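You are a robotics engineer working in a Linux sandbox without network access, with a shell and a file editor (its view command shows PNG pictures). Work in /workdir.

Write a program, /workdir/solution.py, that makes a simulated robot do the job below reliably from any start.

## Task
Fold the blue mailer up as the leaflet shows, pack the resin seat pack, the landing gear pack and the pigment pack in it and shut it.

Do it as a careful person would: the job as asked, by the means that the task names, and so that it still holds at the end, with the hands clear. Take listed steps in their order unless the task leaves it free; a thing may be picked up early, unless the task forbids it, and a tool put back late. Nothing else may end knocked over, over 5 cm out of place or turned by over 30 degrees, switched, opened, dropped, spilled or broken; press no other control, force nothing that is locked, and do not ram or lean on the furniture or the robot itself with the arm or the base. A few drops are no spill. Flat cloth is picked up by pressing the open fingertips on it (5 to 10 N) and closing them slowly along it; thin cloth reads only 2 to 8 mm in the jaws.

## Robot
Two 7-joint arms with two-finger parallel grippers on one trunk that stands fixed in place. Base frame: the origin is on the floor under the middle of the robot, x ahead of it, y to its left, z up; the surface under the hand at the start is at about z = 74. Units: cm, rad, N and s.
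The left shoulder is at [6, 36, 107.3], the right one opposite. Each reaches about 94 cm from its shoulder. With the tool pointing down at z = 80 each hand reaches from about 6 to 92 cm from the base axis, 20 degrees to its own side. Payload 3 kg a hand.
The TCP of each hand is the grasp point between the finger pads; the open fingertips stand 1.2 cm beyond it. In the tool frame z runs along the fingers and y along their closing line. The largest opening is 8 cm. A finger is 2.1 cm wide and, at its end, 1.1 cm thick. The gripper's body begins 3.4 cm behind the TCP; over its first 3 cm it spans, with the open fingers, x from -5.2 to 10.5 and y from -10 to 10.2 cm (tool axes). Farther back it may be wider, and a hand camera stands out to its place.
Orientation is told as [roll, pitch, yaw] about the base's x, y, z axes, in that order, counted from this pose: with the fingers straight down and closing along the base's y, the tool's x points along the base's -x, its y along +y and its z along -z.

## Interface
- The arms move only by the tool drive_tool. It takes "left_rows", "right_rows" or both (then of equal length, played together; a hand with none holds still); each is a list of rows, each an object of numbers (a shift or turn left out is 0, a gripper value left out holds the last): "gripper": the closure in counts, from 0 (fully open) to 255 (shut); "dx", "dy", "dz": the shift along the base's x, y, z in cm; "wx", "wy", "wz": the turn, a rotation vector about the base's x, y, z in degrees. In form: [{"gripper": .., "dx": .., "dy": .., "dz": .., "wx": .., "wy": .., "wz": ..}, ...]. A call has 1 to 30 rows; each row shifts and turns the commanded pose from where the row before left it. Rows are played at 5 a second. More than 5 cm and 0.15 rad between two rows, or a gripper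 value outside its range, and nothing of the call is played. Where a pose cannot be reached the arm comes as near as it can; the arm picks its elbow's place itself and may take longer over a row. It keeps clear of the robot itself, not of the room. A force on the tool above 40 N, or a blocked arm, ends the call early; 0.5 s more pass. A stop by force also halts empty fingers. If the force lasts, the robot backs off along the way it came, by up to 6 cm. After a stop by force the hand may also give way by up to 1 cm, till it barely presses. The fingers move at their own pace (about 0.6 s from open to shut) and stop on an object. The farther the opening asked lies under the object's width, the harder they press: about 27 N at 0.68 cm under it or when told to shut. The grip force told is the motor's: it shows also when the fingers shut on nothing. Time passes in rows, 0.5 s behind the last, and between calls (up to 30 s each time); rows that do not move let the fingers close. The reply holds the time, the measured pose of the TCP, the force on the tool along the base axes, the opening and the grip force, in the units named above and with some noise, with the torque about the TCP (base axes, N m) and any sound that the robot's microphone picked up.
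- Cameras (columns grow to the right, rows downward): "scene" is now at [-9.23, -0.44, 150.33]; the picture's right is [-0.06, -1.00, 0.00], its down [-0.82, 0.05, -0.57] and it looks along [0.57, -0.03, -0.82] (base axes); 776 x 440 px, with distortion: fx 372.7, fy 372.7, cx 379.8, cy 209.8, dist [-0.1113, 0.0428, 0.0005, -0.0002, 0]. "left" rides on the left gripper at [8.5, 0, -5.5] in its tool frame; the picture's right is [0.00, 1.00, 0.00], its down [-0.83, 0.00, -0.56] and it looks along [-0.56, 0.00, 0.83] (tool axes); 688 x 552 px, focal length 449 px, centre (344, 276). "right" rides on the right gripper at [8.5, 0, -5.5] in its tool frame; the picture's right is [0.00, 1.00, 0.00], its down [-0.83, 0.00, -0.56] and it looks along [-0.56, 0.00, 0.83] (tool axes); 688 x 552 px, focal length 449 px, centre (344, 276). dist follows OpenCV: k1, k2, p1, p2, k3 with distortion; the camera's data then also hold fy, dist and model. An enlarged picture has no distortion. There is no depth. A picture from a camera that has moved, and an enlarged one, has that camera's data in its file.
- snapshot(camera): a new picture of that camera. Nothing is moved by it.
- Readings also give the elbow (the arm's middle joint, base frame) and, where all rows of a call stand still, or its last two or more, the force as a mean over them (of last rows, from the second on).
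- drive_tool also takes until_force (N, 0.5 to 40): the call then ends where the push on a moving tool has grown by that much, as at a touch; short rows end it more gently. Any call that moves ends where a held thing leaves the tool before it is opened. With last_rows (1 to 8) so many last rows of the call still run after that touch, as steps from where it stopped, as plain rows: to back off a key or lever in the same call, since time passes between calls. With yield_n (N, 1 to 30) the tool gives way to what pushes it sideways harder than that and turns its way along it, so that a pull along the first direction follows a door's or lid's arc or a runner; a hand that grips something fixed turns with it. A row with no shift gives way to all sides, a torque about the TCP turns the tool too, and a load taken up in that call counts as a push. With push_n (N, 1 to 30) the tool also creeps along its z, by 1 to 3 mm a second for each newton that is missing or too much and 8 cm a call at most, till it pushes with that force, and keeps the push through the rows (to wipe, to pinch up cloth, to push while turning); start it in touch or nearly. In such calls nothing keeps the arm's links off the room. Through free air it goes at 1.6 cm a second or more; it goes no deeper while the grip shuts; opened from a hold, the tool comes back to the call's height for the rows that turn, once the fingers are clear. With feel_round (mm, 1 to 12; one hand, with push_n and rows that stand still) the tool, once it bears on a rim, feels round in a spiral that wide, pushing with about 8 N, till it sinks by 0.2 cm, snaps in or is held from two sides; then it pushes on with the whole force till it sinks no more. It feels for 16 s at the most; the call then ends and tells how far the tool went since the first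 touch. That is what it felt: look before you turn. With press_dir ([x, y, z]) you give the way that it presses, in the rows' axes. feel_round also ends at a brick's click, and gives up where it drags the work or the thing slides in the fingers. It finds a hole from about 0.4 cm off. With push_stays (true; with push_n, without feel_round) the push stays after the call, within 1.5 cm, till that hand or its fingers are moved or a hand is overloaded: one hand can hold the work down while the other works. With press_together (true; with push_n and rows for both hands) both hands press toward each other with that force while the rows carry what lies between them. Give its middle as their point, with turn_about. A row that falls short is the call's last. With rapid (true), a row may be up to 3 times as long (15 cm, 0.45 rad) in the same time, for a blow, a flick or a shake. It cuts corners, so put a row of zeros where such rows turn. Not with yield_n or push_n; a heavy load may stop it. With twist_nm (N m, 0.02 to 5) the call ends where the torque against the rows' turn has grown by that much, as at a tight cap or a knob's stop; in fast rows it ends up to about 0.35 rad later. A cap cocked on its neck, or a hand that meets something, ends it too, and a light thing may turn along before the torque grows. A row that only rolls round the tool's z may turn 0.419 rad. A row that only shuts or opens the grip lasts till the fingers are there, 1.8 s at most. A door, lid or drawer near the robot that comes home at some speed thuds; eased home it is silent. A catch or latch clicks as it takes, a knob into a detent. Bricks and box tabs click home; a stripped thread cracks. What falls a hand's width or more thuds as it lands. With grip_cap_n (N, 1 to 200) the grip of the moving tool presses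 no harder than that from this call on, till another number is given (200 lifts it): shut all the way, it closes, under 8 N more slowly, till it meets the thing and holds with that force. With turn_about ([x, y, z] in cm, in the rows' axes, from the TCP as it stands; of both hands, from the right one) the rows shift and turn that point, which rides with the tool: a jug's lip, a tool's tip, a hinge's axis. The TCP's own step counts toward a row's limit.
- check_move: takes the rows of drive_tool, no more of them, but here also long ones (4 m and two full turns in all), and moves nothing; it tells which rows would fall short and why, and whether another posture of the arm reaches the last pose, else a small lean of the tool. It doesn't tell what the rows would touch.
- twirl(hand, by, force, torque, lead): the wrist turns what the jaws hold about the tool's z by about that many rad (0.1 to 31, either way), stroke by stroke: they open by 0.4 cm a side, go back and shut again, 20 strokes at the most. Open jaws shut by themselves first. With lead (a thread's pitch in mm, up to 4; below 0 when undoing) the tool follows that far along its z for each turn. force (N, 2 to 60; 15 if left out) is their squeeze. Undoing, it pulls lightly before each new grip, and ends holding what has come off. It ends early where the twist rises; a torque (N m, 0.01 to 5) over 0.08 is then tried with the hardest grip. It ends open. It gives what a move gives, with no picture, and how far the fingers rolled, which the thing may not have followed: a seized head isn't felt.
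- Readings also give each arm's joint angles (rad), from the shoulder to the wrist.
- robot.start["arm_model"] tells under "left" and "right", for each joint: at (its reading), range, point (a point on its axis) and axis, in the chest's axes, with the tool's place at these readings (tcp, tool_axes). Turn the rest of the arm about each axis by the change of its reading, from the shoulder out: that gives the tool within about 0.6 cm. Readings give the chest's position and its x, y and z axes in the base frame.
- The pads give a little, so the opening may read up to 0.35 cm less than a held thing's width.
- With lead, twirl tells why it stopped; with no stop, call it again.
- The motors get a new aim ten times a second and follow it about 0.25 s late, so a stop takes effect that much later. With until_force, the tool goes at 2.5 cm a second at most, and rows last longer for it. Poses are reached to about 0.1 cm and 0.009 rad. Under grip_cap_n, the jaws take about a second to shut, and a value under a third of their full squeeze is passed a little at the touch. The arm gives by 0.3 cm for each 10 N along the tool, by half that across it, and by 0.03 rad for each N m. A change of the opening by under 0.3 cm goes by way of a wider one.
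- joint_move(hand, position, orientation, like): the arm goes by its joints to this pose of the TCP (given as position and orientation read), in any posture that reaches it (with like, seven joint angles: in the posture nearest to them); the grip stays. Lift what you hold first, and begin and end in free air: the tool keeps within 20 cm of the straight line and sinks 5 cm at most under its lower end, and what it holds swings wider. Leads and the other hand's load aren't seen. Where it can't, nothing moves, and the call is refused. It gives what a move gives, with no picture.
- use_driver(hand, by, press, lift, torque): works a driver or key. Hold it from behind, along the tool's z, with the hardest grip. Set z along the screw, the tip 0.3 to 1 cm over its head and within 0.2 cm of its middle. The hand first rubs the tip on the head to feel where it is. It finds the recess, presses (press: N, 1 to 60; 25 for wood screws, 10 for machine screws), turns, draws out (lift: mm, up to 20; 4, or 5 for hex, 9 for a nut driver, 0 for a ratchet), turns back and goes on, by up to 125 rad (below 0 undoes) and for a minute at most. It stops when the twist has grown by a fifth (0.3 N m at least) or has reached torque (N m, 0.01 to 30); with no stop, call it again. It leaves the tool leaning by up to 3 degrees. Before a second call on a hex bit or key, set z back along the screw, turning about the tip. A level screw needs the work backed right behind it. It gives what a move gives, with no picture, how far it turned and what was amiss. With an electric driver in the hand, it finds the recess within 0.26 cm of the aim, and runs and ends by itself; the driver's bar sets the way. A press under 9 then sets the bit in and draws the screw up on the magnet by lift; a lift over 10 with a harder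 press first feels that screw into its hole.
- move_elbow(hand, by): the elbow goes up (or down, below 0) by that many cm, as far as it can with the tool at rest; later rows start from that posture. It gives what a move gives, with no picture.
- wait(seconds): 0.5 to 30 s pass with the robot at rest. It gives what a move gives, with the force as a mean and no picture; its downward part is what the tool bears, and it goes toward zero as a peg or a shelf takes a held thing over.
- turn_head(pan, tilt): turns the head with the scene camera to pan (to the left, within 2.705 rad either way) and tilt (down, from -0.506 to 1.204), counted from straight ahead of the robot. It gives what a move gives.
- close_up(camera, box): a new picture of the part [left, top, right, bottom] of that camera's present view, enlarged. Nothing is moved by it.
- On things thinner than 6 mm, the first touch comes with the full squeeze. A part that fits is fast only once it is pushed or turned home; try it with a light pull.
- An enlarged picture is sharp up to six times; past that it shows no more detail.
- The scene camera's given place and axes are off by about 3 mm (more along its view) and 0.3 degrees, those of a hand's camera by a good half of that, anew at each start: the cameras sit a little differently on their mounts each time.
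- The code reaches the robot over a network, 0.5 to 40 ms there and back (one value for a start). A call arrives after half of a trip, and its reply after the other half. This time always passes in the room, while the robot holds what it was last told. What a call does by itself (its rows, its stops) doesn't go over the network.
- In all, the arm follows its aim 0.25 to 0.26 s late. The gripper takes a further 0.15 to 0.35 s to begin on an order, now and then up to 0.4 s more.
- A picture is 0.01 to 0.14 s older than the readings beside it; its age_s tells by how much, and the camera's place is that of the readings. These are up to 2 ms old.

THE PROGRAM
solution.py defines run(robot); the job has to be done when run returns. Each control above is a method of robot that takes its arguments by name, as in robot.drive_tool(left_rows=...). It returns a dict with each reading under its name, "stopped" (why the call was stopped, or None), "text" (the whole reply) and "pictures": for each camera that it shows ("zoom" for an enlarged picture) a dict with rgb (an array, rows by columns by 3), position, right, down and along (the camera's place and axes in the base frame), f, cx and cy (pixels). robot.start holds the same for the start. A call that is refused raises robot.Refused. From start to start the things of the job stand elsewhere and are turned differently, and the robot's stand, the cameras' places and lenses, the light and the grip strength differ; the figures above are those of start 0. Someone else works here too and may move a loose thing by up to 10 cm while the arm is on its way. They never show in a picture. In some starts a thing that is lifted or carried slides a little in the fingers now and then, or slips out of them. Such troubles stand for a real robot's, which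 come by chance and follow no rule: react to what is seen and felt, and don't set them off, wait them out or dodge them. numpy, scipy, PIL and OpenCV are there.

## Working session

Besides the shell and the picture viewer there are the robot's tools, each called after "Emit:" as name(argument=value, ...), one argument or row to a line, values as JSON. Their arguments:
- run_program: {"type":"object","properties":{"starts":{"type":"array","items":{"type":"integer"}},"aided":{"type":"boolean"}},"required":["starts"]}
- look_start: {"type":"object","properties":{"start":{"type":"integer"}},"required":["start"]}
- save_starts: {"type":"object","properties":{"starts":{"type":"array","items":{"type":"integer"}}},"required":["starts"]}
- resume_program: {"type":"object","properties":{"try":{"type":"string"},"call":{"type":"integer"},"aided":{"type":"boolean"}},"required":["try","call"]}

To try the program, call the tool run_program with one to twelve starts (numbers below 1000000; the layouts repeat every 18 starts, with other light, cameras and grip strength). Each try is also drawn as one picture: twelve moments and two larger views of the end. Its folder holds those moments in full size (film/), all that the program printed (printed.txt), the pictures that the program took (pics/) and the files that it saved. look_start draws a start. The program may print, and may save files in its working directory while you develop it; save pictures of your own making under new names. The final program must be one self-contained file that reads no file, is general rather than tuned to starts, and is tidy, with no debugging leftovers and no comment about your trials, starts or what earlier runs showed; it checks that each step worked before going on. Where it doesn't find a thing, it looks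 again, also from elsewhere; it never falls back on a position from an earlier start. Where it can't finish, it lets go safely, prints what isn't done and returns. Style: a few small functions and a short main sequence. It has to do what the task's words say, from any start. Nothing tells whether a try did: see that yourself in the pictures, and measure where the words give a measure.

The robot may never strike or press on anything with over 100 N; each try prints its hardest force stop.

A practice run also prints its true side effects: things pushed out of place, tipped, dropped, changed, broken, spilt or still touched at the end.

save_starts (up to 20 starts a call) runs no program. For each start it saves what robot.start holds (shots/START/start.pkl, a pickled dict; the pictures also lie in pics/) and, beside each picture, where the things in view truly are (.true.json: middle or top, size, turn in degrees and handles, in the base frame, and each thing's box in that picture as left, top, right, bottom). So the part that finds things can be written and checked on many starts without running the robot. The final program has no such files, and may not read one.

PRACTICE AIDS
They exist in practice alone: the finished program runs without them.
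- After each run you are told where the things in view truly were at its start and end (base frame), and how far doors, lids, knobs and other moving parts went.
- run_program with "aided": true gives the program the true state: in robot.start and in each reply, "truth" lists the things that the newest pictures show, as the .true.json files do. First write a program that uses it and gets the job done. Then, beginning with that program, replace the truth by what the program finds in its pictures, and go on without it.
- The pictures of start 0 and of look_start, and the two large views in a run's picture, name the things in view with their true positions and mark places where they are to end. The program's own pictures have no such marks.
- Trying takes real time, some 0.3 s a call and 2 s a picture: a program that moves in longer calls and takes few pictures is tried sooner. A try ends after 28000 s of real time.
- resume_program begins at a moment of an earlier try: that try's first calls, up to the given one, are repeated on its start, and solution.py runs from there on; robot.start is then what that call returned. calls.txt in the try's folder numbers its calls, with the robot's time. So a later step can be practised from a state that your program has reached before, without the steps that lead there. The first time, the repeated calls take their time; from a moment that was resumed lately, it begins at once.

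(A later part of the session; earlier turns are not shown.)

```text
truly, at the start (base frame, cm): blue mailer middle [59.6, 5.2, 74.1], turned -106.0 degrees; resin seat pack middle [65.7, -21.7, 75.2], turned -1.0 degrees; blue mailer inside top [60.0, 5.0, 74.3], turned -106.0 degrees; landing gear pack middle [66.0, -28.9, 75.2], turned 2.0 degrees; pigment pack middle [66.2, -36.1, 75.2], turned 5.0 degrees; blue mailer left outer wall middle [63.2, 17.4, 74.1], turned to -0.0 degrees (shut 90.0, open 0.0); blue mailer back wall middle [67.4, 2.9, 74.1], turned to -0.0 degrees (shut 90.0, open 0.0); blue mailer left back ear middle [70.5, 14.2, 74.1], turned to 0.0 degrees (shut 90.0, open 0.0); blue mailer left wall top middle [64.1, 20.5, 74.1], turned to -0.0 degrees (shut 90.0, open 0.0); blue mailer front wall middle [51.9, 7.4, 74.1], turned to 0.0 degrees (shut 90.0, open 0.0); blue mailer left front ear middle [55.3, 18.6, 74.1], turned to -0.0 degrees (shut 90.0, open 0.0); blue mailer left inner wall middle [65.0, 23.5, 74.1], turned to -0.0 degrees (shut 90.0, open 0.0); blue mailer lid middle [75.0, 0.7, 74.1], turned to -0.0 degrees (shut 90.0, open 0.0); blue mailer left lid wing middle [78.0, 11.1, 74.1], turned to 0.0 degrees (shut 90.0, open 0.0); blue mailer right inner wall middle [54.3, -13.2, 74.1], turned to -0.0 degrees (shut 90.0, open 0.0); blue mailer right back ear middle [64.0, -8.3, 74.1], turned to 0.0 degrees (shut 90.0, open 0.0)
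truly, at the end (base frame, cm): blue mailer middle [52.2, 29.7, 74.1], turned -96.0 degrees; blue mailer left wall top middle [53.2, 39.2, 80.0], turned to 85.0 degrees (shut 90.0, open 0.0); blue mailer left outer wall middle [53.2, 39.5, 77.1], turned to 89.5 degrees (shut 90.0, open 0.0); blue mailer left inner wall middle [53.2, 38.8, 77.2], turned to 94.3 degrees (shut 90.0, open 0.0); blue mailer lid middle [52.2, 29.7, 79.7], turned to 91.3 degrees (shut 90.0, open 0.0); blue mailer front wall middle [47.0, 30.2, 77.0], turned to 89.0 degrees (shut 90.0, open 0.0); blue mailer tuck flap middle [47.3, 30.2, 76.9], turned to 88.2 degrees (shut 90.0, open 0.0); blue mailer back wall middle [57.3, 29.2, 77.1], turned to 91.3 degrees (shut 90.0, open 0.0); spares tray middle [66.0, -28.9, 74.4], turned 2.0 degrees; blue mailer right wall top middle [51.2, 20.2, 80.0], turned to 85.6 degrees (shut 90.0, open 0.0); blue mailer right lid wing middle [51.4, 21.2, 77.6], turned to 93.6 degrees (shut 90.0, open 0.0); blue mailer right inner wall middle [51.2, 20.6, 77.2], turned to 93.7 degrees (shut 90.0, open 0.0); blue mailer right outer wall middle [51.2, 19.9, 77.1], turned to 89.5 degrees (shut 90.0, open 0.0)
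truly, parts that move: blue mailer left outer wall turns from 90 (shut) to 0 (open) degrees: -0 at the start, -0.1 to 90.4 on the way, 89.5 at the end; blue mailer back wall turns from 90 (shut) to 0 (open) degrees: -0 at the start, -0.4 to 146.5 on the way, 91.3 at the end; blue mailer left back ear turns from 90 (shut) to 0 (open) degrees: 0 at the start, -24.5 to 172 on the way, 89.6 at the end; blue mailer left wall top turns from 90 (shut) to 0 (open) degrees: -0 at the start, -0 to 92.5 on the way, 85 at the end; blue mailer front wall turns from 90 (shut) to 0 (open) degrees: 0 at the start, -7.4 to 143.7 on the way, 89 at the end; blue mailer left front ear turns from 90 (shut) to 0 (open) degrees: -0 at the start, -20.6 to 172 on the way, 89.4 at the end; blue mailer left inner wall turns from 90 (shut) to 0 (open) degrees: -0 at the start, -0 to 109.7 on the way, 94.3 at the end; blue mailer lid turns from 90 (shut) to 0 (open) degrees: -0 at the start, -11.9 to 91.4 on the way, 91.3 at the end
The mailer is folded, packed and shut.

start 128: the program ran to its end; ended at 850 s after 387 calls; force stops 0; side effects: none; picture: runs/125_start128/film.png
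truly, at the start (base frame, cm): blue mailer middle [57.6, 18.6, 74.1], turned -60.0 degrees; resin seat pack middle [73.2, -10.0, 75.2], turned -25.0 degrees; blue mailer inside top [58.0, 18.8, 74.3], turned -60.0 degrees; landing gear pack middle [70.5, -16.7, 75.2], turned -22.0 degrees; pigment pack middle [67.9, -23.3, 75.2], turned -19.0 degrees; blue mailer left outer wall middle [51.2, 29.6, 74.1], turned to -0.0 degrees (shut 90.0, open 0.0); blue mailer left front ear middle [44.9, 24.8, 74.1], turned to -0.0 degrees (shut 90.0, open 0.0); blue mailer front wall middle [50.7, 14.6, 74.1], turned to 0.0 degrees (shut 90.0, open 0.0); blue mailer left wall top middle [49.6, 32.4, 74.1], turned to -0.0 degrees (shut 90.0, open 0.0); spares tray middle [70.5, -16.7, 74.4], turned -22.0 degrees; blue mailer left back ear middle [58.6, 32.7, 74.1], turned to 0.0 degrees (shut 90.0, open 0.0); blue mailer back wall middle [64.6, 22.6, 74.1], turned to -0.0 degrees (shut 90.0, open 0.0); blue mailer left inner wall middle [48.0, 35.1, 74.1], turned to -0.0 degrees (shut 90.0, open 0.0); blue mailer right front ear middle [56.6, 4.4, 74.1], turned to -0.0 degrees (shut 90.0, open 0.0); blue mailer right outer wall middle [64.0, 7.5, 74.1], turned to -0.0 degrees (shut 90.0, open 0.0); blue mailer left lid wing middle [66.0, 35.9, 74.1], turned to 0.0 degrees (shut 90.0, open 0.0)
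truly, at the end (base frame, cm): blue mailer middle [52.3, 29.9, 74.1], turned -97.0 degrees; blue mailer left wall top middle [53.5, 39.3, 80.0], turned to 82.5 degrees (shut 90.0, open 0.0); blue mailer left outer wall middle [53.6, 39.6, 77.1], turned to 89.6 degrees (shut 90.0, open 0.0); blue mailer left inner wall middle [53.5, 38.9, 77.2], turned to 96.7 degrees (shut 90.0, open 0.0); blue mailer lid middle [52.3, 29.9, 79.7], turned to 91.3 degrees (shut 90.0, open 0.0); blue mailer front wall middle [47.1, 30.5, 77.0], turned to 89.0 degrees (shut 90.0, open 0.0); blue mailer tuck flap middle [47.4, 30.5, 76.9], turned to 88.2 degrees (shut 90.0, open 0.0); blue mailer back wall middle [57.3, 29.2, 77.1], turned to 91.3 degrees (shut 90.0, open 0.0); blue mailer right wall top middle [51.0, 20.4, 80.0], turned to 85.3 degrees (shut 90.0, open 0.0); blue mailer right lid wing middle [51.3, 21.4, 77.6], turned to 93.5 degrees (shut 90.0, open 0.0); spares tray middle [70.5, -16.6, 74.4], turned -22.0 degrees; blue mailer right inner wall middle [51.1, 20.8, 77.2], turned to 94.0 degrees (shut 90.0, open 0.0); blue mailer right outer wall middle [51.0, 20.1, 77.1], turned to 89.5 degrees (shut 90.0, open 0.0)
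truly, parts that move: blue mailer left outer wall turns from 90 (shut) to 0 (open) degrees: -0 at the start, -0 to 90.4 on the way, 89.6 at the end; blue mailer left front ear turns from 90 (shut) to 0 (open) degrees: -0 at the start, -16.6 to 172 on the way, 89.4 at the end; blue mailer front wall turns from 90 (shut) to 0 (open) degrees: 0 at the start, -8.3 to 142.3 on the way, 89 at the end; blue mailer left wall top turns from 90 (shut) to 0 (open) degrees: -0 at the start, -0.2 to 93.4 on the way, 82.5 at the end; blue mailer left back ear turns from 90 (shut) to 0 (open) degrees: 0 at the start, -27.8 to 172 on the way, 89.5 at the end; blue mailer back wall turns from 90 (shut) to 0 (open) degrees: -0 at the start, -0.2 to 148 on the way, 91.3 at the end; blue mailer left inner wall turns from 90 (shut) to 0 (open) degrees: -0 at the start, -0.1 to 109.8 on the way, 96.7 at the end; blue mailer right front ear turns from 90 (shut) to 0 (open) degrees: -0 at the start, -16.6 to 172 on the way, 89.4 at the end
The mailer is folded, packed and shut.

start 129: the program ran to its end; ended at 853 s after 389 calls; force stops 0; side effects: none; picture: runs/125_start129/film.png
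truly, at the start (base frame, cm): blue mailer middle [40.3, 23.2, 74.1], turned -101.0 degrees; resin seat pack middle [43.9, -17.6, 75.2], turned 12.0 degrees; blue mailer inside top [40.7, 23.2, 74.3], turned -101.0 degrees; landing gear pack middle [45.8, -24.6, 75.2], turned 15.0 degrees; pigment pack middle [47.6, -31.6, 75.2], turned 18.0 degrees; blue mailer back wall middle [48.2, 21.7, 74.1], turned to -0.0 degrees (shut 90.0, open 0.0); blue mailer lid middle [55.9, 20.3, 74.1], turned to -0.0 degrees (shut 90.0, open 0.0); spares tray middle [45.8, -24.6, 74.4], turned 15.0 degrees; blue mailer left back ear middle [50.2, 33.3, 74.1], turned to 0.0 degrees (shut 90.0, open 0.0); blue mailer left lid wing middle [58.0, 30.9, 74.1], turned to 0.0 degrees (shut 90.0, open 0.0); blue mailer right back ear middle [45.9, 10.2, 74.1], turned to 0.0 degrees (shut 90.0, open 0.0); blue mailer left outer wall middle [42.6, 35.8, 74.1], turned to -0.0 degrees (shut 90.0, open 0.0); blue mailer right lid wing middle [54.0, 9.7, 74.1], turned to 0.0 degrees (shut 90.0, open 0.0); blue mailer front wall middle [32.4, 24.7, 74.1], turned to 0.0 degrees (shut 90.0, open 0.0); mailer leaflet middle [73.9, -5.4, 87.3], turned -107.0 degrees; blue mailer right outer wall middle [37.9, 10.7, 74.1], turned to -0.0 degrees (shut 90.0, open 0.0)
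truly, at the end (base frame, cm): blue mailer middle [47.6, 29.9, 74.1], turned -97.0 degrees; blue mailer left wall top middle [48.8, 39.4, 80.0], turned to 80.6 degrees (shut 90.0, open 0.0); blue mailer left outer wall middle [48.8, 39.7, 77.1], turned to 89.6 degrees (shut 90.0, open 0.0); blue mailer left inner wall middle [48.7, 39.0, 77.2], turned to 98.6 degrees (shut 90.0, open 0.0); spares tray middle [45.8, -24.6, 74.4], turned 15.0 degrees; blue mailer lid middle [47.6, 29.9, 79.7], turned to 91.3 degrees (shut 90.0, open 0.0); blue mailer front wall middle [42.4, 30.6, 77.0], turned to 89.0 degrees (shut 90.0, open 0.0); blue mailer tuck flap middle [42.7, 30.6, 76.9], turned to 88.2 degrees (shut 90.0, open 0.0); blue mailer back wall middle [52.6, 29.3, 77.1], turned to 91.3 degrees (shut 90.0, open 0.0); blue mailer right wall top middle [46.4, 20.5, 80.0], turned to 87.5 degrees (shut 90.0, open 0.0); blue mailer right lid wing middle [46.6, 21.5, 77.6], turned to 94.6 degrees (shut 90.0, open 0.0); blue mailer right inner wall middle [46.4, 20.9, 77.2], turned to 91.8 degrees (shut 90.0, open 0.0); blue mailer right outer wall middle [46.3, 20.2, 77.1], turned to 89.5 degrees (shut 90.0, open 0.0); mailer leaflet middle [73.9, -5.4, 87.3], turned -107.0 degrees
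truly, parts that move: blue mailer back wall turns from 90 (shut) to 0 (open) degrees: -0 at the start, -1.5 to 147 on the way, 91.3 at the end; blue mailer lid turns from 90 (shut) to 0 (open) degrees: -0 at the start, -9.5 to 91.4 on the way, 91.3 at the end; blue mailer left back ear turns from 90 (shut) to 0 (open) degrees: 0 at the start, -26.1 to 172 on the way, 89.5 at the end; blue mailer left lid wing turns from 90 (shut) to 0 (open) degrees: 0 at the start, -3.6 to 172 on the way, 93.9 at the end; blue mailer right back ear turns from 90 (shut) to 0 (open) degrees: 0 at the start, -26.1 to 162.1 on the way, 89.4 at the end; blue mailer left outer wall turns from 90 (shut) to 0 (open) degrees: -0 at the start, -0.1 to 90.4 on the way, 89.6 at the end; blue mailer right lid wing turns from 90 (shut) to 0 (open) degrees: 0 at the start, -12.1 to 172 on the way, 94.6 at the end; blue mailer front wall turns from 90 (shut) to 0 (open) degrees: 0 at the start, -6.5 to 145 on the way, 89 at the end
The mailer is folded, packed and shut.

start 130: the program ran to its end; ended at 851 s after 386 calls; force stops 0; side effects: none; picture: runs/125_start130/film.png
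truly, at the start (base frame, cm): blue mailer middle [63.5, 23.1, 74.1], turned -115.0 degrees; resin seat pack middle [75.0, -15.7, 75.2], turned -21.0 degrees; blue mailer inside top [63.8, 22.9, 74.3], turned -115.0 degrees; landing gear pack middle [72.7, -22.6, 75.2], turned -18.0 degrees; pigment pack middle [70.5, -29.4, 75.2], turned -15.0 degrees; blue mailer right front ear middle [51.3, 15.8, 74.1], turned to -0.0 degrees (shut 90.0, open 0.0); blue mailer front wall middle [56.2, 26.5, 74.1], turned to 0.0 degrees (shut 90.0, open 0.0); blue mailer right outer wall middle [58.0, 11.5, 74.1], turned to -0.0 degrees (shut 90.0, open 0.0); blue mailer right wall top middle [56.7, 8.6, 74.1], turned to -0.0 degrees (shut 90.0, open 0.0); blue mailer right inner wall middle [55.3, 5.7, 74.1], turned to -0.0 degrees (shut 90.0, open 0.0); blue mailer right back ear middle [65.6, 9.1, 74.1], turned to 0.0 degrees (shut 90.0, open 0.0); blue mailer left front ear middle [61.3, 37.0, 74.1], turned to -0.0 degrees (shut 90.0, open 0.0); blue mailer back wall middle [70.8, 19.6, 74.1], turned to -0.0 degrees (shut 90.0, open 0.0); blue mailer left outer wall middle [68.9, 34.6, 74.1], turned to -0.0 degrees (shut 90.0, open 0.0); blue mailer left wall top middle [70.3, 37.5, 74.1], turned to -0.0 degrees (shut 90.0, open 0.0); spares tray middle [72.7, -22.6, 74.4], turned -18.0 degrees
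truly, at the end (base frame, cm): blue mailer middle [57.4, 29.9, 74.1], turned -96.0 degrees; blue mailer left wall top middle [58.5, 39.4, 80.0], turned to 85.0 degrees (shut 90.0, open 0.0); blue mailer left outer wall middle [58.5, 39.7, 77.1], turned to 89.5 degrees (shut 90.0, open 0.0); blue mailer left inner wall middle [58.4, 39.0, 77.2], turned to 94.2 degrees (shut 90.0, open 0.0); blue mailer lid middle [57.4, 29.9, 79.7], turned to 91.4 degrees (shut 90.0, open 0.0); blue mailer front wall middle [52.3, 30.5, 77.0], turned to 89.0 degrees (shut 90.0, open 0.0); blue mailer tuck flap middle [52.6, 30.4, 76.9], turned to 88.2 degrees (shut 90.0, open 0.0); blue mailer back wall middle [62.5, 29.3, 77.1], turned to 91.3 degrees (shut 90.0, open 0.0); blue mailer right wall top middle [56.4, 20.4, 80.0], turned to 84.3 degrees (shut 90.0, open 0.0); spares tray middle [72.7, -22.6, 74.4], turned -18.0 degrees; blue mailer right lid wing middle [56.6, 21.4, 77.6], turned to 94.5 degrees (shut 90.0, open 0.0); blue mailer right inner wall middle [56.4, 20.8, 77.2], turned to 95.0 degrees (shut 90.0, open 0.0); blue mailer right outer wall middle [56.4, 20.1, 77.1], turned to 89.5 degrees (shut 90.0, open 0.0)
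truly, parts that move: blue mailer right front ear turns from 90 (shut) to 0 (open) degrees: -0 at the start, -14.5 to 172 on the way, 89.5 at the end; blue mailer front wall turns from 90 (shut) to 0 (open) degrees: 0 at the start, -9 to 141.7 on the way, 89 at the end; blue mailer right outer wall turns from 90 (shut) to 0 (open) degrees: -0 at the start, -0.7 to 89.9 on the way, 89.5 at the end; blue mailer right wall top turns from 90 (shut) to 0 (open) degrees: -0 at the start, -0.5 to 88.9 on the way, 84.3 at the end; blue mailer right inner wall turns from 90 (shut) to 0 (open) degrees: -0 at the start, -0 to 109.1 on the way, 95 at the end; blue mailer right back ear turns from 90 (shut) to 0 (open) degrees: 0 at the start, -30.4 to 159.8 on the way, 89.4 at the end; blue mailer left front ear turns from 90 (shut) to 0 (open) degrees: -0 at the start, -14.5 to 172 on the way, 89.5 at the end; blue mailer back wall turns from 90 (shut) to 0 (open) degrees: -0 at the start, -0.2 to 148.8 on the way, 91.3 at the end
The mailer is folded, packed and shut.

start 131: the program ran to its end; ended at 877 s after 393 calls; force stops 0; side effects: none; picture: runs/125_start131/film.png
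truly, at the start (base frame, cm): blue mailer middle [61.9, 19.2, 74.1], turned -67.0 degrees; resin seat pack middle [73.8, -9.4, 75.2], turned -2.0 degrees; blue mailer inside top [62.2, 19.4, 74.3], turned -67.0 degrees; landing gear pack middle [73.9, -16.6, 75.2], turned 1.0 degrees; pigment pack middle [73.9, -23.8, 75.2], turned 4.0 degrees; spares tray middle [73.9, -16.6, 74.4], turned 1.0 degrees; blue mailer left front ear middle [49.9, 26.9, 74.1], turned to -0.0 degrees (shut 90.0, open 0.0); blue mailer front wall middle [54.5, 16.0, 74.1], turned to 0.0 degrees (shut 90.0, open 0.0); blue mailer left outer wall middle [56.8, 30.9, 74.1], turned to -0.0 degrees (shut 90.0, open 0.0); blue mailer left wall top middle [55.5, 33.9, 74.1], turned to -0.0 degrees (shut 90.0, open 0.0); blue mailer right front ear middle [59.3, 5.3, 74.1], turned to -0.0 degrees (shut 90.0, open 0.0); blue mailer right inner wall middle [69.5, 1.7, 74.1], turned to -0.0 degrees (shut 90.0, open 0.0); blue mailer left inner wall middle [54.3, 36.8, 74.1], turned to -0.0 degrees (shut 90.0, open 0.0); blue mailer right wall top middle [68.2, 4.6, 74.1], turned to -0.0 degrees (shut 90.0, open 0.0); blue mailer left back ear middle [64.5, 33.1, 74.1], turned to 0.0 degrees (shut 90.0, open 0.0); blue mailer back wall middle [69.3, 22.4, 74.1], turned to -0.0 degrees (shut 90.0, open 0.0)
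truly, at the end (base frame, cm): blue mailer middle [52.1, 29.9, 74.1], turned -98.0 degrees; blue mailer left wall top middle [53.5, 39.3, 80.0], turned to 86.2 degrees (shut 90.0, open 0.0); blue mailer left outer wall middle [53.5, 39.7, 77.1], turned to 89.5 degrees (shut 90.0, open 0.0); blue mailer left inner wall middle [53.4, 39.0, 77.2], turned to 93.1 degrees (shut 90.0, open 0.0); blue mailer lid middle [52.2, 29.9, 79.7], turned to 91.3 degrees (shut 90.0, open 0.0); blue mailer front wall middle [47.0, 30.7, 77.0], turned to 89.0 degrees (shut 90.0, open 0.0); blue mailer tuck flap middle [47.3, 30.6, 76.9], turned to 88.2 degrees (shut 90.0, open 0.0); blue mailer back wall middle [57.2, 29.2, 77.1], turned to 91.3 degrees (shut 90.0, open 0.0); blue mailer right wall top middle [50.8, 20.5, 80.0], turned to 80.3 degrees (shut 90.0, open 0.0); blue mailer right lid wing middle [51.0, 21.4, 77.6], turned to 93.6 degrees (shut 90.0, open 0.0); blue mailer right inner wall middle [50.8, 20.9, 77.2], turned to 98.8 degrees (shut 90.0, open 0.0); blue mailer right outer wall middle [50.7, 20.2, 77.1], turned to 89.6 degrees (shut 90.0, open 0.0); spares tray middle [73.9, -16.6, 74.4], turned 1.0 degrees
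truly, parts that move: blue mailer left front ear turns from 90 (shut) to 0 (open) degrees: -0 at the start, -26.7 to 172 on the way, 89.5 at the end; blue mailer front wall turns from 90 (shut) to 0 (open) degrees: 0 at the start, -8.1 to 145.9 on the way, 89 at the end; blue mailer left outer wall turns from 90 (shut) to 0 (open) degrees: -0 at the start, -0 to 90.4 on the way, 89.5 at the end; blue mailer left wall top turns from 90 (shut) to 0 (open) degrees: -0 at the start, -0 to 94.4 on the way, 86.2 at the end; blue mailer right front ear turns from 90 (shut) to 0 (open) degrees: -0 at the start, -26.7 to 172 on the way, 89.4 at the end; blue mailer right inner wall turns from 90 (shut) to 0 (open) degrees: -0 at the start, -0 to 110.4 on the way, 98.8 at the end; blue mailer left inner wall turns from 90 (shut) to 0 (open) degrees: -0 at the start, -0 to 103.6 on the way, 93.1 at the end; blue mailer right wall top turns from 90 (shut) to 0 (open) degrees: -0 at the start, -0.5 to 88.9 on the way, 80.3 at the end
The mailer is folded, packed and shut.

start 132: the program ran to its end; ended at 868 s after 391 calls; force stops 0; side effects: none; picture: runs/125_start132/film.png
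truly, at the start (base frame, cm): blue mailer middle [53.0, 13.5, 74.1], turned -98.0 degrees; resin seat pack middle [50.9, -25.8, 75.2], turned 133.0 degrees; blue mailer inside top [53.4, 13.4, 74.3], turned -98.0 degrees; landing gear pack middle [55.9, -20.6, 75.2], turned 136.0 degrees; pigment pack middle [60.9, -15.4, 75.2], turned 139.0 degrees; blue mailer back wall middle [61.0, 12.4, 74.1], turned to -0.0 degrees (shut 90.0, open 0.0); blue mailer left back ear middle [62.4, 24.1, 74.1], turned to 0.0 degrees (shut 90.0, open 0.0); blue mailer left outer wall middle [54.7, 26.1, 74.1], turned to -0.0 degrees (shut 90.0, open 0.0); blue mailer lid middle [68.8, 11.4, 74.1], turned to -0.0 degrees (shut 90.0, open 0.0); blue mailer left lid wing middle [70.3, 22.1, 74.1], turned to 0.0 degrees (shut 90.0, open 0.0); blue mailer left wall top middle [55.1, 29.3, 74.1], turned to -0.0 degrees (shut 90.0, open 0.0); blue mailer front wall middle [45.1, 14.6, 74.1], turned to 0.0 degrees (shut 90.0, open 0.0); blue mailer left front ear middle [46.7, 26.2, 74.1], turned to -0.0 degrees (shut 90.0, open 0.0); blue mailer left inner wall middle [55.5, 32.5, 74.1], turned to -0.0 degrees (shut 90.0, open 0.0); blue mailer right back ear middle [59.3, 0.8, 74.1], turned to 0.0 degrees (shut 90.0, open 0.0); spares tray middle [55.9, -20.6, 74.4], turned 136.0 degrees
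truly, at the end (base frame, cm): blue mailer middle [47.5, 30.0, 74.1], turned -98.0 degrees; blue mailer left wall top middle [48.8, 39.4, 80.0], turned to 86.2 degrees (shut 90.0, open 0.0); blue mailer left outer wall middle [48.8, 39.7, 77.1], turned to 89.5 degrees (shut 90.0, open 0.0); blue mailer left inner wall middle [48.7, 39.0, 77.2], turned to 93.0 degrees (shut 90.0, open 0.0); blue mailer lid middle [47.5, 30.0, 79.7], turned to 91.4 degrees (shut 90.0, open 0.0); spares tray middle [55.9, -20.6, 74.4], turned 136.0 degrees; blue mailer front wall middle [42.3, 30.7, 77.0], turned to 89.0 degrees (shut 90.0, open 0.0); blue mailer tuck flap middle [42.6, 30.7, 76.9], turned to 88.1 degrees (shut 90.0, open 0.0); blue mailer back wall middle [52.5, 29.3, 77.1], turned to 91.2 degrees (shut 90.0, open 0.0); blue mailer right wall top middle [46.1, 20.6, 80.0], turned to 87.3 degrees (shut 90.0, open 0.0); blue mailer right lid wing middle [46.4, 21.5, 77.6], turned to 92.9 degrees (shut 90.0, open 0.0); blue mailer right inner wall middle [46.2, 20.9, 77.2], turned to 92.0 degrees (shut 90.0, open 0.0); blue mailer right outer wall middle [46.1, 20.2, 77.1], turned to 89.5 degrees (shut 90.0, open 0.0)
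truly, parts that move: blue mailer back wall turns from 90 (shut) to 0 (open) degrees: -0 at the start, -0.2 to 146.8 on the way, 91.2 at the end; blue mailer left back ear turns from 90 (shut) to 0 (open) degrees: 0 at the start, -25.4 to 171.5 on the way, 89.5 at the end; blue mailer left outer wall turns from 90 (shut) to 0 (open) degrees: -0 at the start, -0.1 to 90.6 on the way, 89.5 at the end; blue mailer lid turns from 90 (shut) to 0 (open) degrees: -0 at the start, -8.8 to 91.4 on the way, 91.4 at the end; blue mailer left lid wing turns from 90 (shut) to 0 (open) degrees: 0 at the start, -4.1 to 172 on the way, 94.4 at the end; blue mailer left wall top turns from 90 (shut) to 0 (open) degrees: -0 at the start, -0.1 to 88.4 on the way, 86.2 at the end; blue mailer front wall turns from 90 (shut) to 0 (open) degrees: 0 at the start, -8.4 to 146.9 on the way, 89 at the end; blue mailer left front ear turns from 90 (shut) to 0 (open) degrees: -0 at the start, -27.9 to 172 on the way, 89.5 at the end
The mailer is folded, packed and shut.

start 133: the program ran to its end; ended at 850 s after 385 calls; force stops 0; side effects: none; picture: runs/125_start133/film.png
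truly, at the start (base frame, cm): blue mailer middle [54.1, 9.5, 74.1], turned -32.0 degrees; resin seat pack middle [49.3, -18.5, 75.2], turned 43.0 degrees; blue mailer inside top [54.4, 9.8, 74.3], turned -32.0 degrees; landing gear pack middle [54.4, -23.5, 75.2], turned 46.0 degrees; pigment pack middle [59.6, -28.6, 75.2], turned 49.0 degrees; blue mailer right back ear middle [68.3, 10.0, 74.1], turned to 0.0 degrees (shut 90.0, open 0.0); blue mailer right lid wing middle [71.8, 17.3, 74.1], turned to 0.0 degrees (shut 90.0, open 0.0); blue mailer back wall middle [58.4, 16.3, 74.1], turned to -0.0 degrees (shut 90.0, open 0.0); blue mailer lid middle [62.6, 23.0, 74.1], turned to -0.0 degrees (shut 90.0, open 0.0); blue mailer right outer wall middle [65.0, 2.7, 74.1], turned to -0.0 degrees (shut 90.0, open 0.0); blue mailer right wall top middle [67.7, 1.0, 74.1], turned to -0.0 degrees (shut 90.0, open 0.0); blue mailer right inner wall middle [70.4, -0.7, 74.1], turned to -0.0 degrees (shut 90.0, open 0.0); blue mailer tuck flap middle [66.6, 29.4, 74.1], turned to -0.0 degrees (shut 90.0, open 0.0); blue mailer right front ear middle [59.9, -3.4, 74.1], turned to -0.0 degrees (shut 90.0, open 0.0); mailer leaflet middle [82.9, -10.6, 87.3], turned -102.0 degrees; blue mailer left lid wing middle [53.5, 28.8, 74.1], turned to 0.0 degrees (shut 90.0, open 0.0)
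truly, at the end (base frame, cm): blue mailer middle [47.9, 30.1, 74.1], turned -97.0 degrees; blue mailer left wall top middle [49.1, 39.5, 80.0], turned to 81.5 degrees (shut 90.0, open 0.0); blue mailer left outer wall middle [49.2, 39.8, 77.1], turned to 89.6 degrees (shut 90.0, open 0.0); blue mailer left inner wall middle [49.1, 39.1, 77.2], turned to 97.7 degrees (shut 90.0, open 0.0); spares tray middle [54.4, -23.5, 74.4], turned 46.0 degrees; blue mailer lid middle [47.9, 30.1, 79.7], turned to 91.3 degrees (shut 90.0, open 0.0); blue mailer front wall middle [42.8, 30.7, 77.0], turned to 89.0 degrees (shut 90.0, open 0.0); blue mailer tuck flap middle [43.1, 30.7, 76.9], turned to 88.2 degrees (shut 90.0, open 0.0); blue mailer back wall middle [52.9, 29.4, 77.1], turned to 91.3 degrees (shut 90.0, open 0.0); blue mailer right wall top middle [46.7, 20.6, 80.0], turned to 81.4 degrees (shut 90.0, open 0.0); blue mailer right lid wing middle [46.9, 21.6, 77.6], turned to 94.1 degrees (shut 90.0, open 0.0); blue mailer right inner wall middle [46.7, 21.0, 77.2], turned to 97.8 degrees (shut 90.0, open 0.0); blue mailer right outer wall middle [46.6, 20.3, 77.1], turned to 89.6 degrees (shut 90.0, open 0.0)
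truly, parts that move: blue mailer right back ear turns from 90 (shut) to 0 (open) degrees: 0 at the start, -27.8 to 160.4 on the way, 89.4 at the end; blue mailer right lid wing turns from 90 (shut) to 0 (open) degrees: 0 at the start, -12.2 to 172 on the way, 94.1 at the end; blue mailer back wall turns from 90 (shut) to 0 (open) degrees: -0 at the start, -0.4 to 148.1 on the way, 91.3 at the end; blue mailer lid turns from 90 (shut) to 0 (open) degrees: -0 at the start, -9.6 to 91.4 on the way, 91.3 at the end; blue mailer right outer wall turns from 90 (shut) to 0 (open) degrees: -0 at the start, -0.8 to 90.1 on the way, 89.6 at the end; blue mailer right wall top turns from 90 (shut) to 0 (open) degrees: -0 at the start, -0.4 to 86.8 on the way, 81.4 at the end; blue mailer right inner wall turns from 90 (shut) to 0 (open) degrees: -0 at the start, -0 to 107.9 on the way, 97.8 at the end; blue mailer tuck flap turns from 90 (shut) to 0 (open) degrees: -0 at the start, -0.2 to 124.4 on the way, 88.2 at the end
The mailer is folded, packed and shut.

start 134: the program ran to its end; ended at 853 s after 390 calls; force stops 0; side effects: none; picture: runs/125_start134/film.png
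truly, at the start (base frame, cm): blue mailer middle [61.4, 19.6, 74.1], turned -102.0 degrees; resin seat pack middle [60.3, -16.3, 75.2], turned 57.0 degrees; blue mailer inside top [61.8, 19.5, 74.3], turned -102.0 degrees; landing gear pack middle [66.6, -19.9, 75.2], turned 60.0 degrees; pigment pack middle [72.8, -23.6, 75.2], turned 63.0 degrees; blue mailer left outer wall middle [64.1, 32.1, 74.1], turned to -0.0 degrees (shut 90.0, open 0.0); blue mailer left wall top middle [64.8, 35.2, 74.1], turned to -0.0 degrees (shut 90.0, open 0.0); blue mailer left front ear middle [56.1, 32.8, 74.1], turned to -0.0 degrees (shut 90.0, open 0.0); spares tray middle [66.6, -19.9, 74.4], turned 60.0 degrees; blue mailer left back ear middle [71.6, 29.4, 74.1], turned to 0.0 degrees (shut 90.0, open 0.0); blue mailer left inner wall middle [65.4, 38.3, 74.1], turned to -0.0 degrees (shut 90.0, open 0.0); blue mailer front wall middle [53.5, 21.3, 74.1], turned to 0.0 degrees (shut 90.0, open 0.0); blue mailer back wall middle [69.3, 17.9, 74.1], turned to -0.0 degrees (shut 90.0, open 0.0); blue mailer left lid wing middle [79.3, 26.8, 74.1], turned to 0.0 degrees (shut 90.0, open 0.0); blue mailer lid middle [77.0, 16.2, 74.1], turned to -0.0 degrees (shut 90.0, open 0.0); blue mailer right front ear middle [51.2, 9.8, 74.1], turned to -0.0 degrees (shut 90.0, open 0.0)
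truly, at the end (base frame, cm): blue mailer middle [56.6, 30.2, 74.1], turned -96.0 degrees; blue mailer left wall top middle [57.6, 39.7, 80.0], turned to 83.2 degrees (shut 90.0, open 0.0); blue mailer left outer wall middle [57.6, 40.0, 77.1], turned to 89.6 degrees (shut 90.0, open 0.0); blue mailer left inner wall middle [57.6, 39.3, 77.2], turned to 96.0 degrees (shut 90.0, open 0.0); blue mailer lid middle [56.7, 30.2, 79.7], turned to 91.3 degrees (shut 90.0, open 0.0); blue mailer front wall middle [51.5, 30.7, 77.0], turned to 89.0 degrees (shut 90.0, open 0.0); blue mailer tuck flap middle [51.8, 30.7, 76.9], turned to 88.2 degrees (shut 90.0, open 0.0); blue mailer back wall middle [61.7, 29.7, 77.1], turned to 91.3 degrees (shut 90.0, open 0.0); spares tray middle [66.6, -19.9, 74.4], turned 60.0 degrees; blue mailer right wall top middle [55.7, 20.7, 80.0], turned to 84.8 degrees (shut 90.0, open 0.0); blue mailer right lid wing middle [55.9, 21.7, 77.6], turned to 93.4 degrees (shut 90.0, open 0.0); blue mailer right inner wall middle [55.7, 21.1, 77.2], turned to 94.4 degrees (shut 90.0, open 0.0); blue mailer right outer wall middle [55.7, 20.4, 77.1], turned to 89.5 degrees (shut 90.0, open 0.0)
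truly, parts that move: blue mailer left outer wall turns from 90 (shut) to 0 (open) degrees: -0 at the start, -0 to 90.4 on the way, 89.6 at the end; blue mailer left wall top turns from 90 (shut) to 0 (open) degrees: -0 at the start, -0 to 93.1 on the way, 83.2 at the end; blue mailer left front ear turns from 90 (shut) to 0 (open) degrees: -0 at the start, -24.1 to 172 on the way, 89.5 at the end; blue mailer left back ear turns from 90 (shut) to 0 (open) degrees: 0 at the start, -29.4 to 172 on the way, 89.5 at the end; blue mailer left inner wall turns from 90 (shut) to 0 (open) degrees: -0 at the start, -0 to 109 on the way, 96 at the end; blue mailer front wall turns from 90 (shut) to 0 (open) degrees: 0 at the start, -9 to 145 on the way, 89 at the end; blue mailer back wall turns from 90 (shut) to 0 (open) degrees: -0 at the start, -0.2 to 148.5 on the way, 91.3 at the end; blue mailer left lid wing turns from 90 (shut) to 0 (open) degrees: 0 at the start, -4.6 to 172 on the way, 93.7 at the end
The mailer is folded, packed and shut.

start 135: the program ran to its end; ended at 884 s after 401 calls; force stops 0; side effects: none; picture: runs/125_start135/film.png
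truly, at the start (base frame, cm): blue mailer middle [60.5, 18.5, 74.1], turned -117.0 degrees; resin seat pack middle [52.2, -32.2, 75.2], turned 144.0 degrees; blue mailer inside top [60.9, 18.3, 74.3], turned -117.0 degrees; landing gear pack middle [56.1, -26.1, 75.2], turned 147.0 degrees; pigment pack middle [60.0, -20.1, 75.2], turned 150.0 degrees; blue mailer front wall middle [53.4, 22.2, 74.1], turned to 0.0 degrees (shut 90.0, open 0.0); blue mailer back wall middle [67.7, 14.8, 74.1], turned to -0.0 degrees (shut 90.0, open 0.0); blue mailer right outer wall middle [54.7, 7.2, 74.1], turned to -0.0 degrees (shut 90.0, open 0.0); blue mailer right front ear middle [48.1, 11.6, 74.1], turned to -0.0 degrees (shut 90.0, open 0.0); spares tray middle [56.1, -26.1, 74.4], turned 147.0 degrees; blue mailer right back ear middle [62.2, 4.5, 74.1], turned to 0.0 degrees (shut 90.0, open 0.0); blue mailer right wall top middle [53.3, 4.3, 74.1], turned to -0.0 degrees (shut 90.0, open 0.0); blue mailer left outer wall middle [66.3, 29.9, 74.1], turned to -0.0 degrees (shut 90.0, open 0.0); blue mailer left front ear middle [58.8, 32.6, 74.1], turned to -0.0 degrees (shut 90.0, open 0.0); blue mailer left back ear middle [72.9, 25.4, 74.1], turned to 0.0 degrees (shut 90.0, open 0.0); blue mailer right inner wall middle [51.8, 1.5, 74.1], turned to -0.0 degrees (shut 90.0, open 0.0)
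truly, at the end (base frame, cm): blue mailer middle [47.4, 30.1, 74.1], turned -97.0 degrees; blue mailer left wall top middle [48.5, 39.5, 80.0], turned to 85.0 degrees (shut 90.0, open 0.0); blue mailer left outer wall middle [48.6, 39.9, 77.1], turned to 89.5 degrees (shut 90.0, open 0.0); blue mailer left inner wall middle [48.5, 39.2, 77.2], turned to 94.2 degrees (shut 90.0, open 0.0); spares tray middle [56.1, -26.1, 74.4], turned 147.0 degrees; blue mailer lid middle [47.4, 30.1, 79.7], turned to 91.3 degrees (shut 90.0, open 0.0); blue mailer front wall middle [42.3, 30.7, 77.0], turned to 89.0 degrees (shut 90.0, open 0.0); blue mailer back wall middle [52.5, 29.5, 77.1], turned to 91.3 degrees (shut 90.0, open 0.0); blue mailer tuck flap middle [42.6, 30.7, 76.9], turned to 88.2 degrees (shut 90.0, open 0.0); blue mailer right wall top middle [46.3, 20.6, 80.0], turned to 87.0 degrees (shut 90.0, open 0.0); blue mailer right lid wing middle [46.5, 21.6, 77.6], turned to 93.6 degrees (shut 90.0, open 0.0); blue mailer right inner wall middle [46.4, 21.0, 77.2], turned to 92.3 degrees (shut 90.0, open 0.0); blue mailer right outer wall middle [46.3, 20.3, 77.1], turned to 89.5 degrees (shut 90.0, open 0.0)
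truly, parts that move: blue mailer front wall turns from 90 (shut) to 0 (open) degrees: 0 at the start, -7.2 to 143.3 on the way, 89 at the end; blue mailer back wall turns from 90 (shut) to 0 (open) degrees: -0 at the start, -0.3 to 149 on the way, 91.3 at the end; blue mailer right outer wall turns from 90 (shut) to 0 (open) degrees: -0 at the start, -1.1 to 90.4 on the way, 89.5 at the end; blue mailer right front ear turns from 90 (shut) to 0 (open) degrees: -0 at the start, -19.4 to 172 on the way, 89.4 at the end; blue mailer right back ear turns from 90 (shut) to 0 (open) degrees: 0 at the start, -31.5 to 163.2 on the way, 89.4 at the end; blue mailer right wall top turns from 90 (shut) to 0 (open) degrees: -0 at the start, -0.5 to 88.6 on the way, 87 at the end; blue mailer left outer wall turns from 90 (shut) to 0 (open) degrees: -0 at the start, -0 to 90.4 on the way, 89.5 at the end; blue mailer left front ear turns from 90 (shut) to 0 (open) degrees: -0 at the start, -19.4 to 172 on the way, 89.5 at the end
The mailer is folded, packed and shut.
```

```bash
cd /workdir && diff solution.py old/v125.py && echo same && wc -l solution.py && ls runs | tail -15
```

```text
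same
1035 solution.py
122_start117
123_start117
124_start117
125_start124
125_start125
125_start126
125_start127
125_start128
125_start129
125_start130
125_start131
125_start132
125_start133
125_start134
125_start135
```

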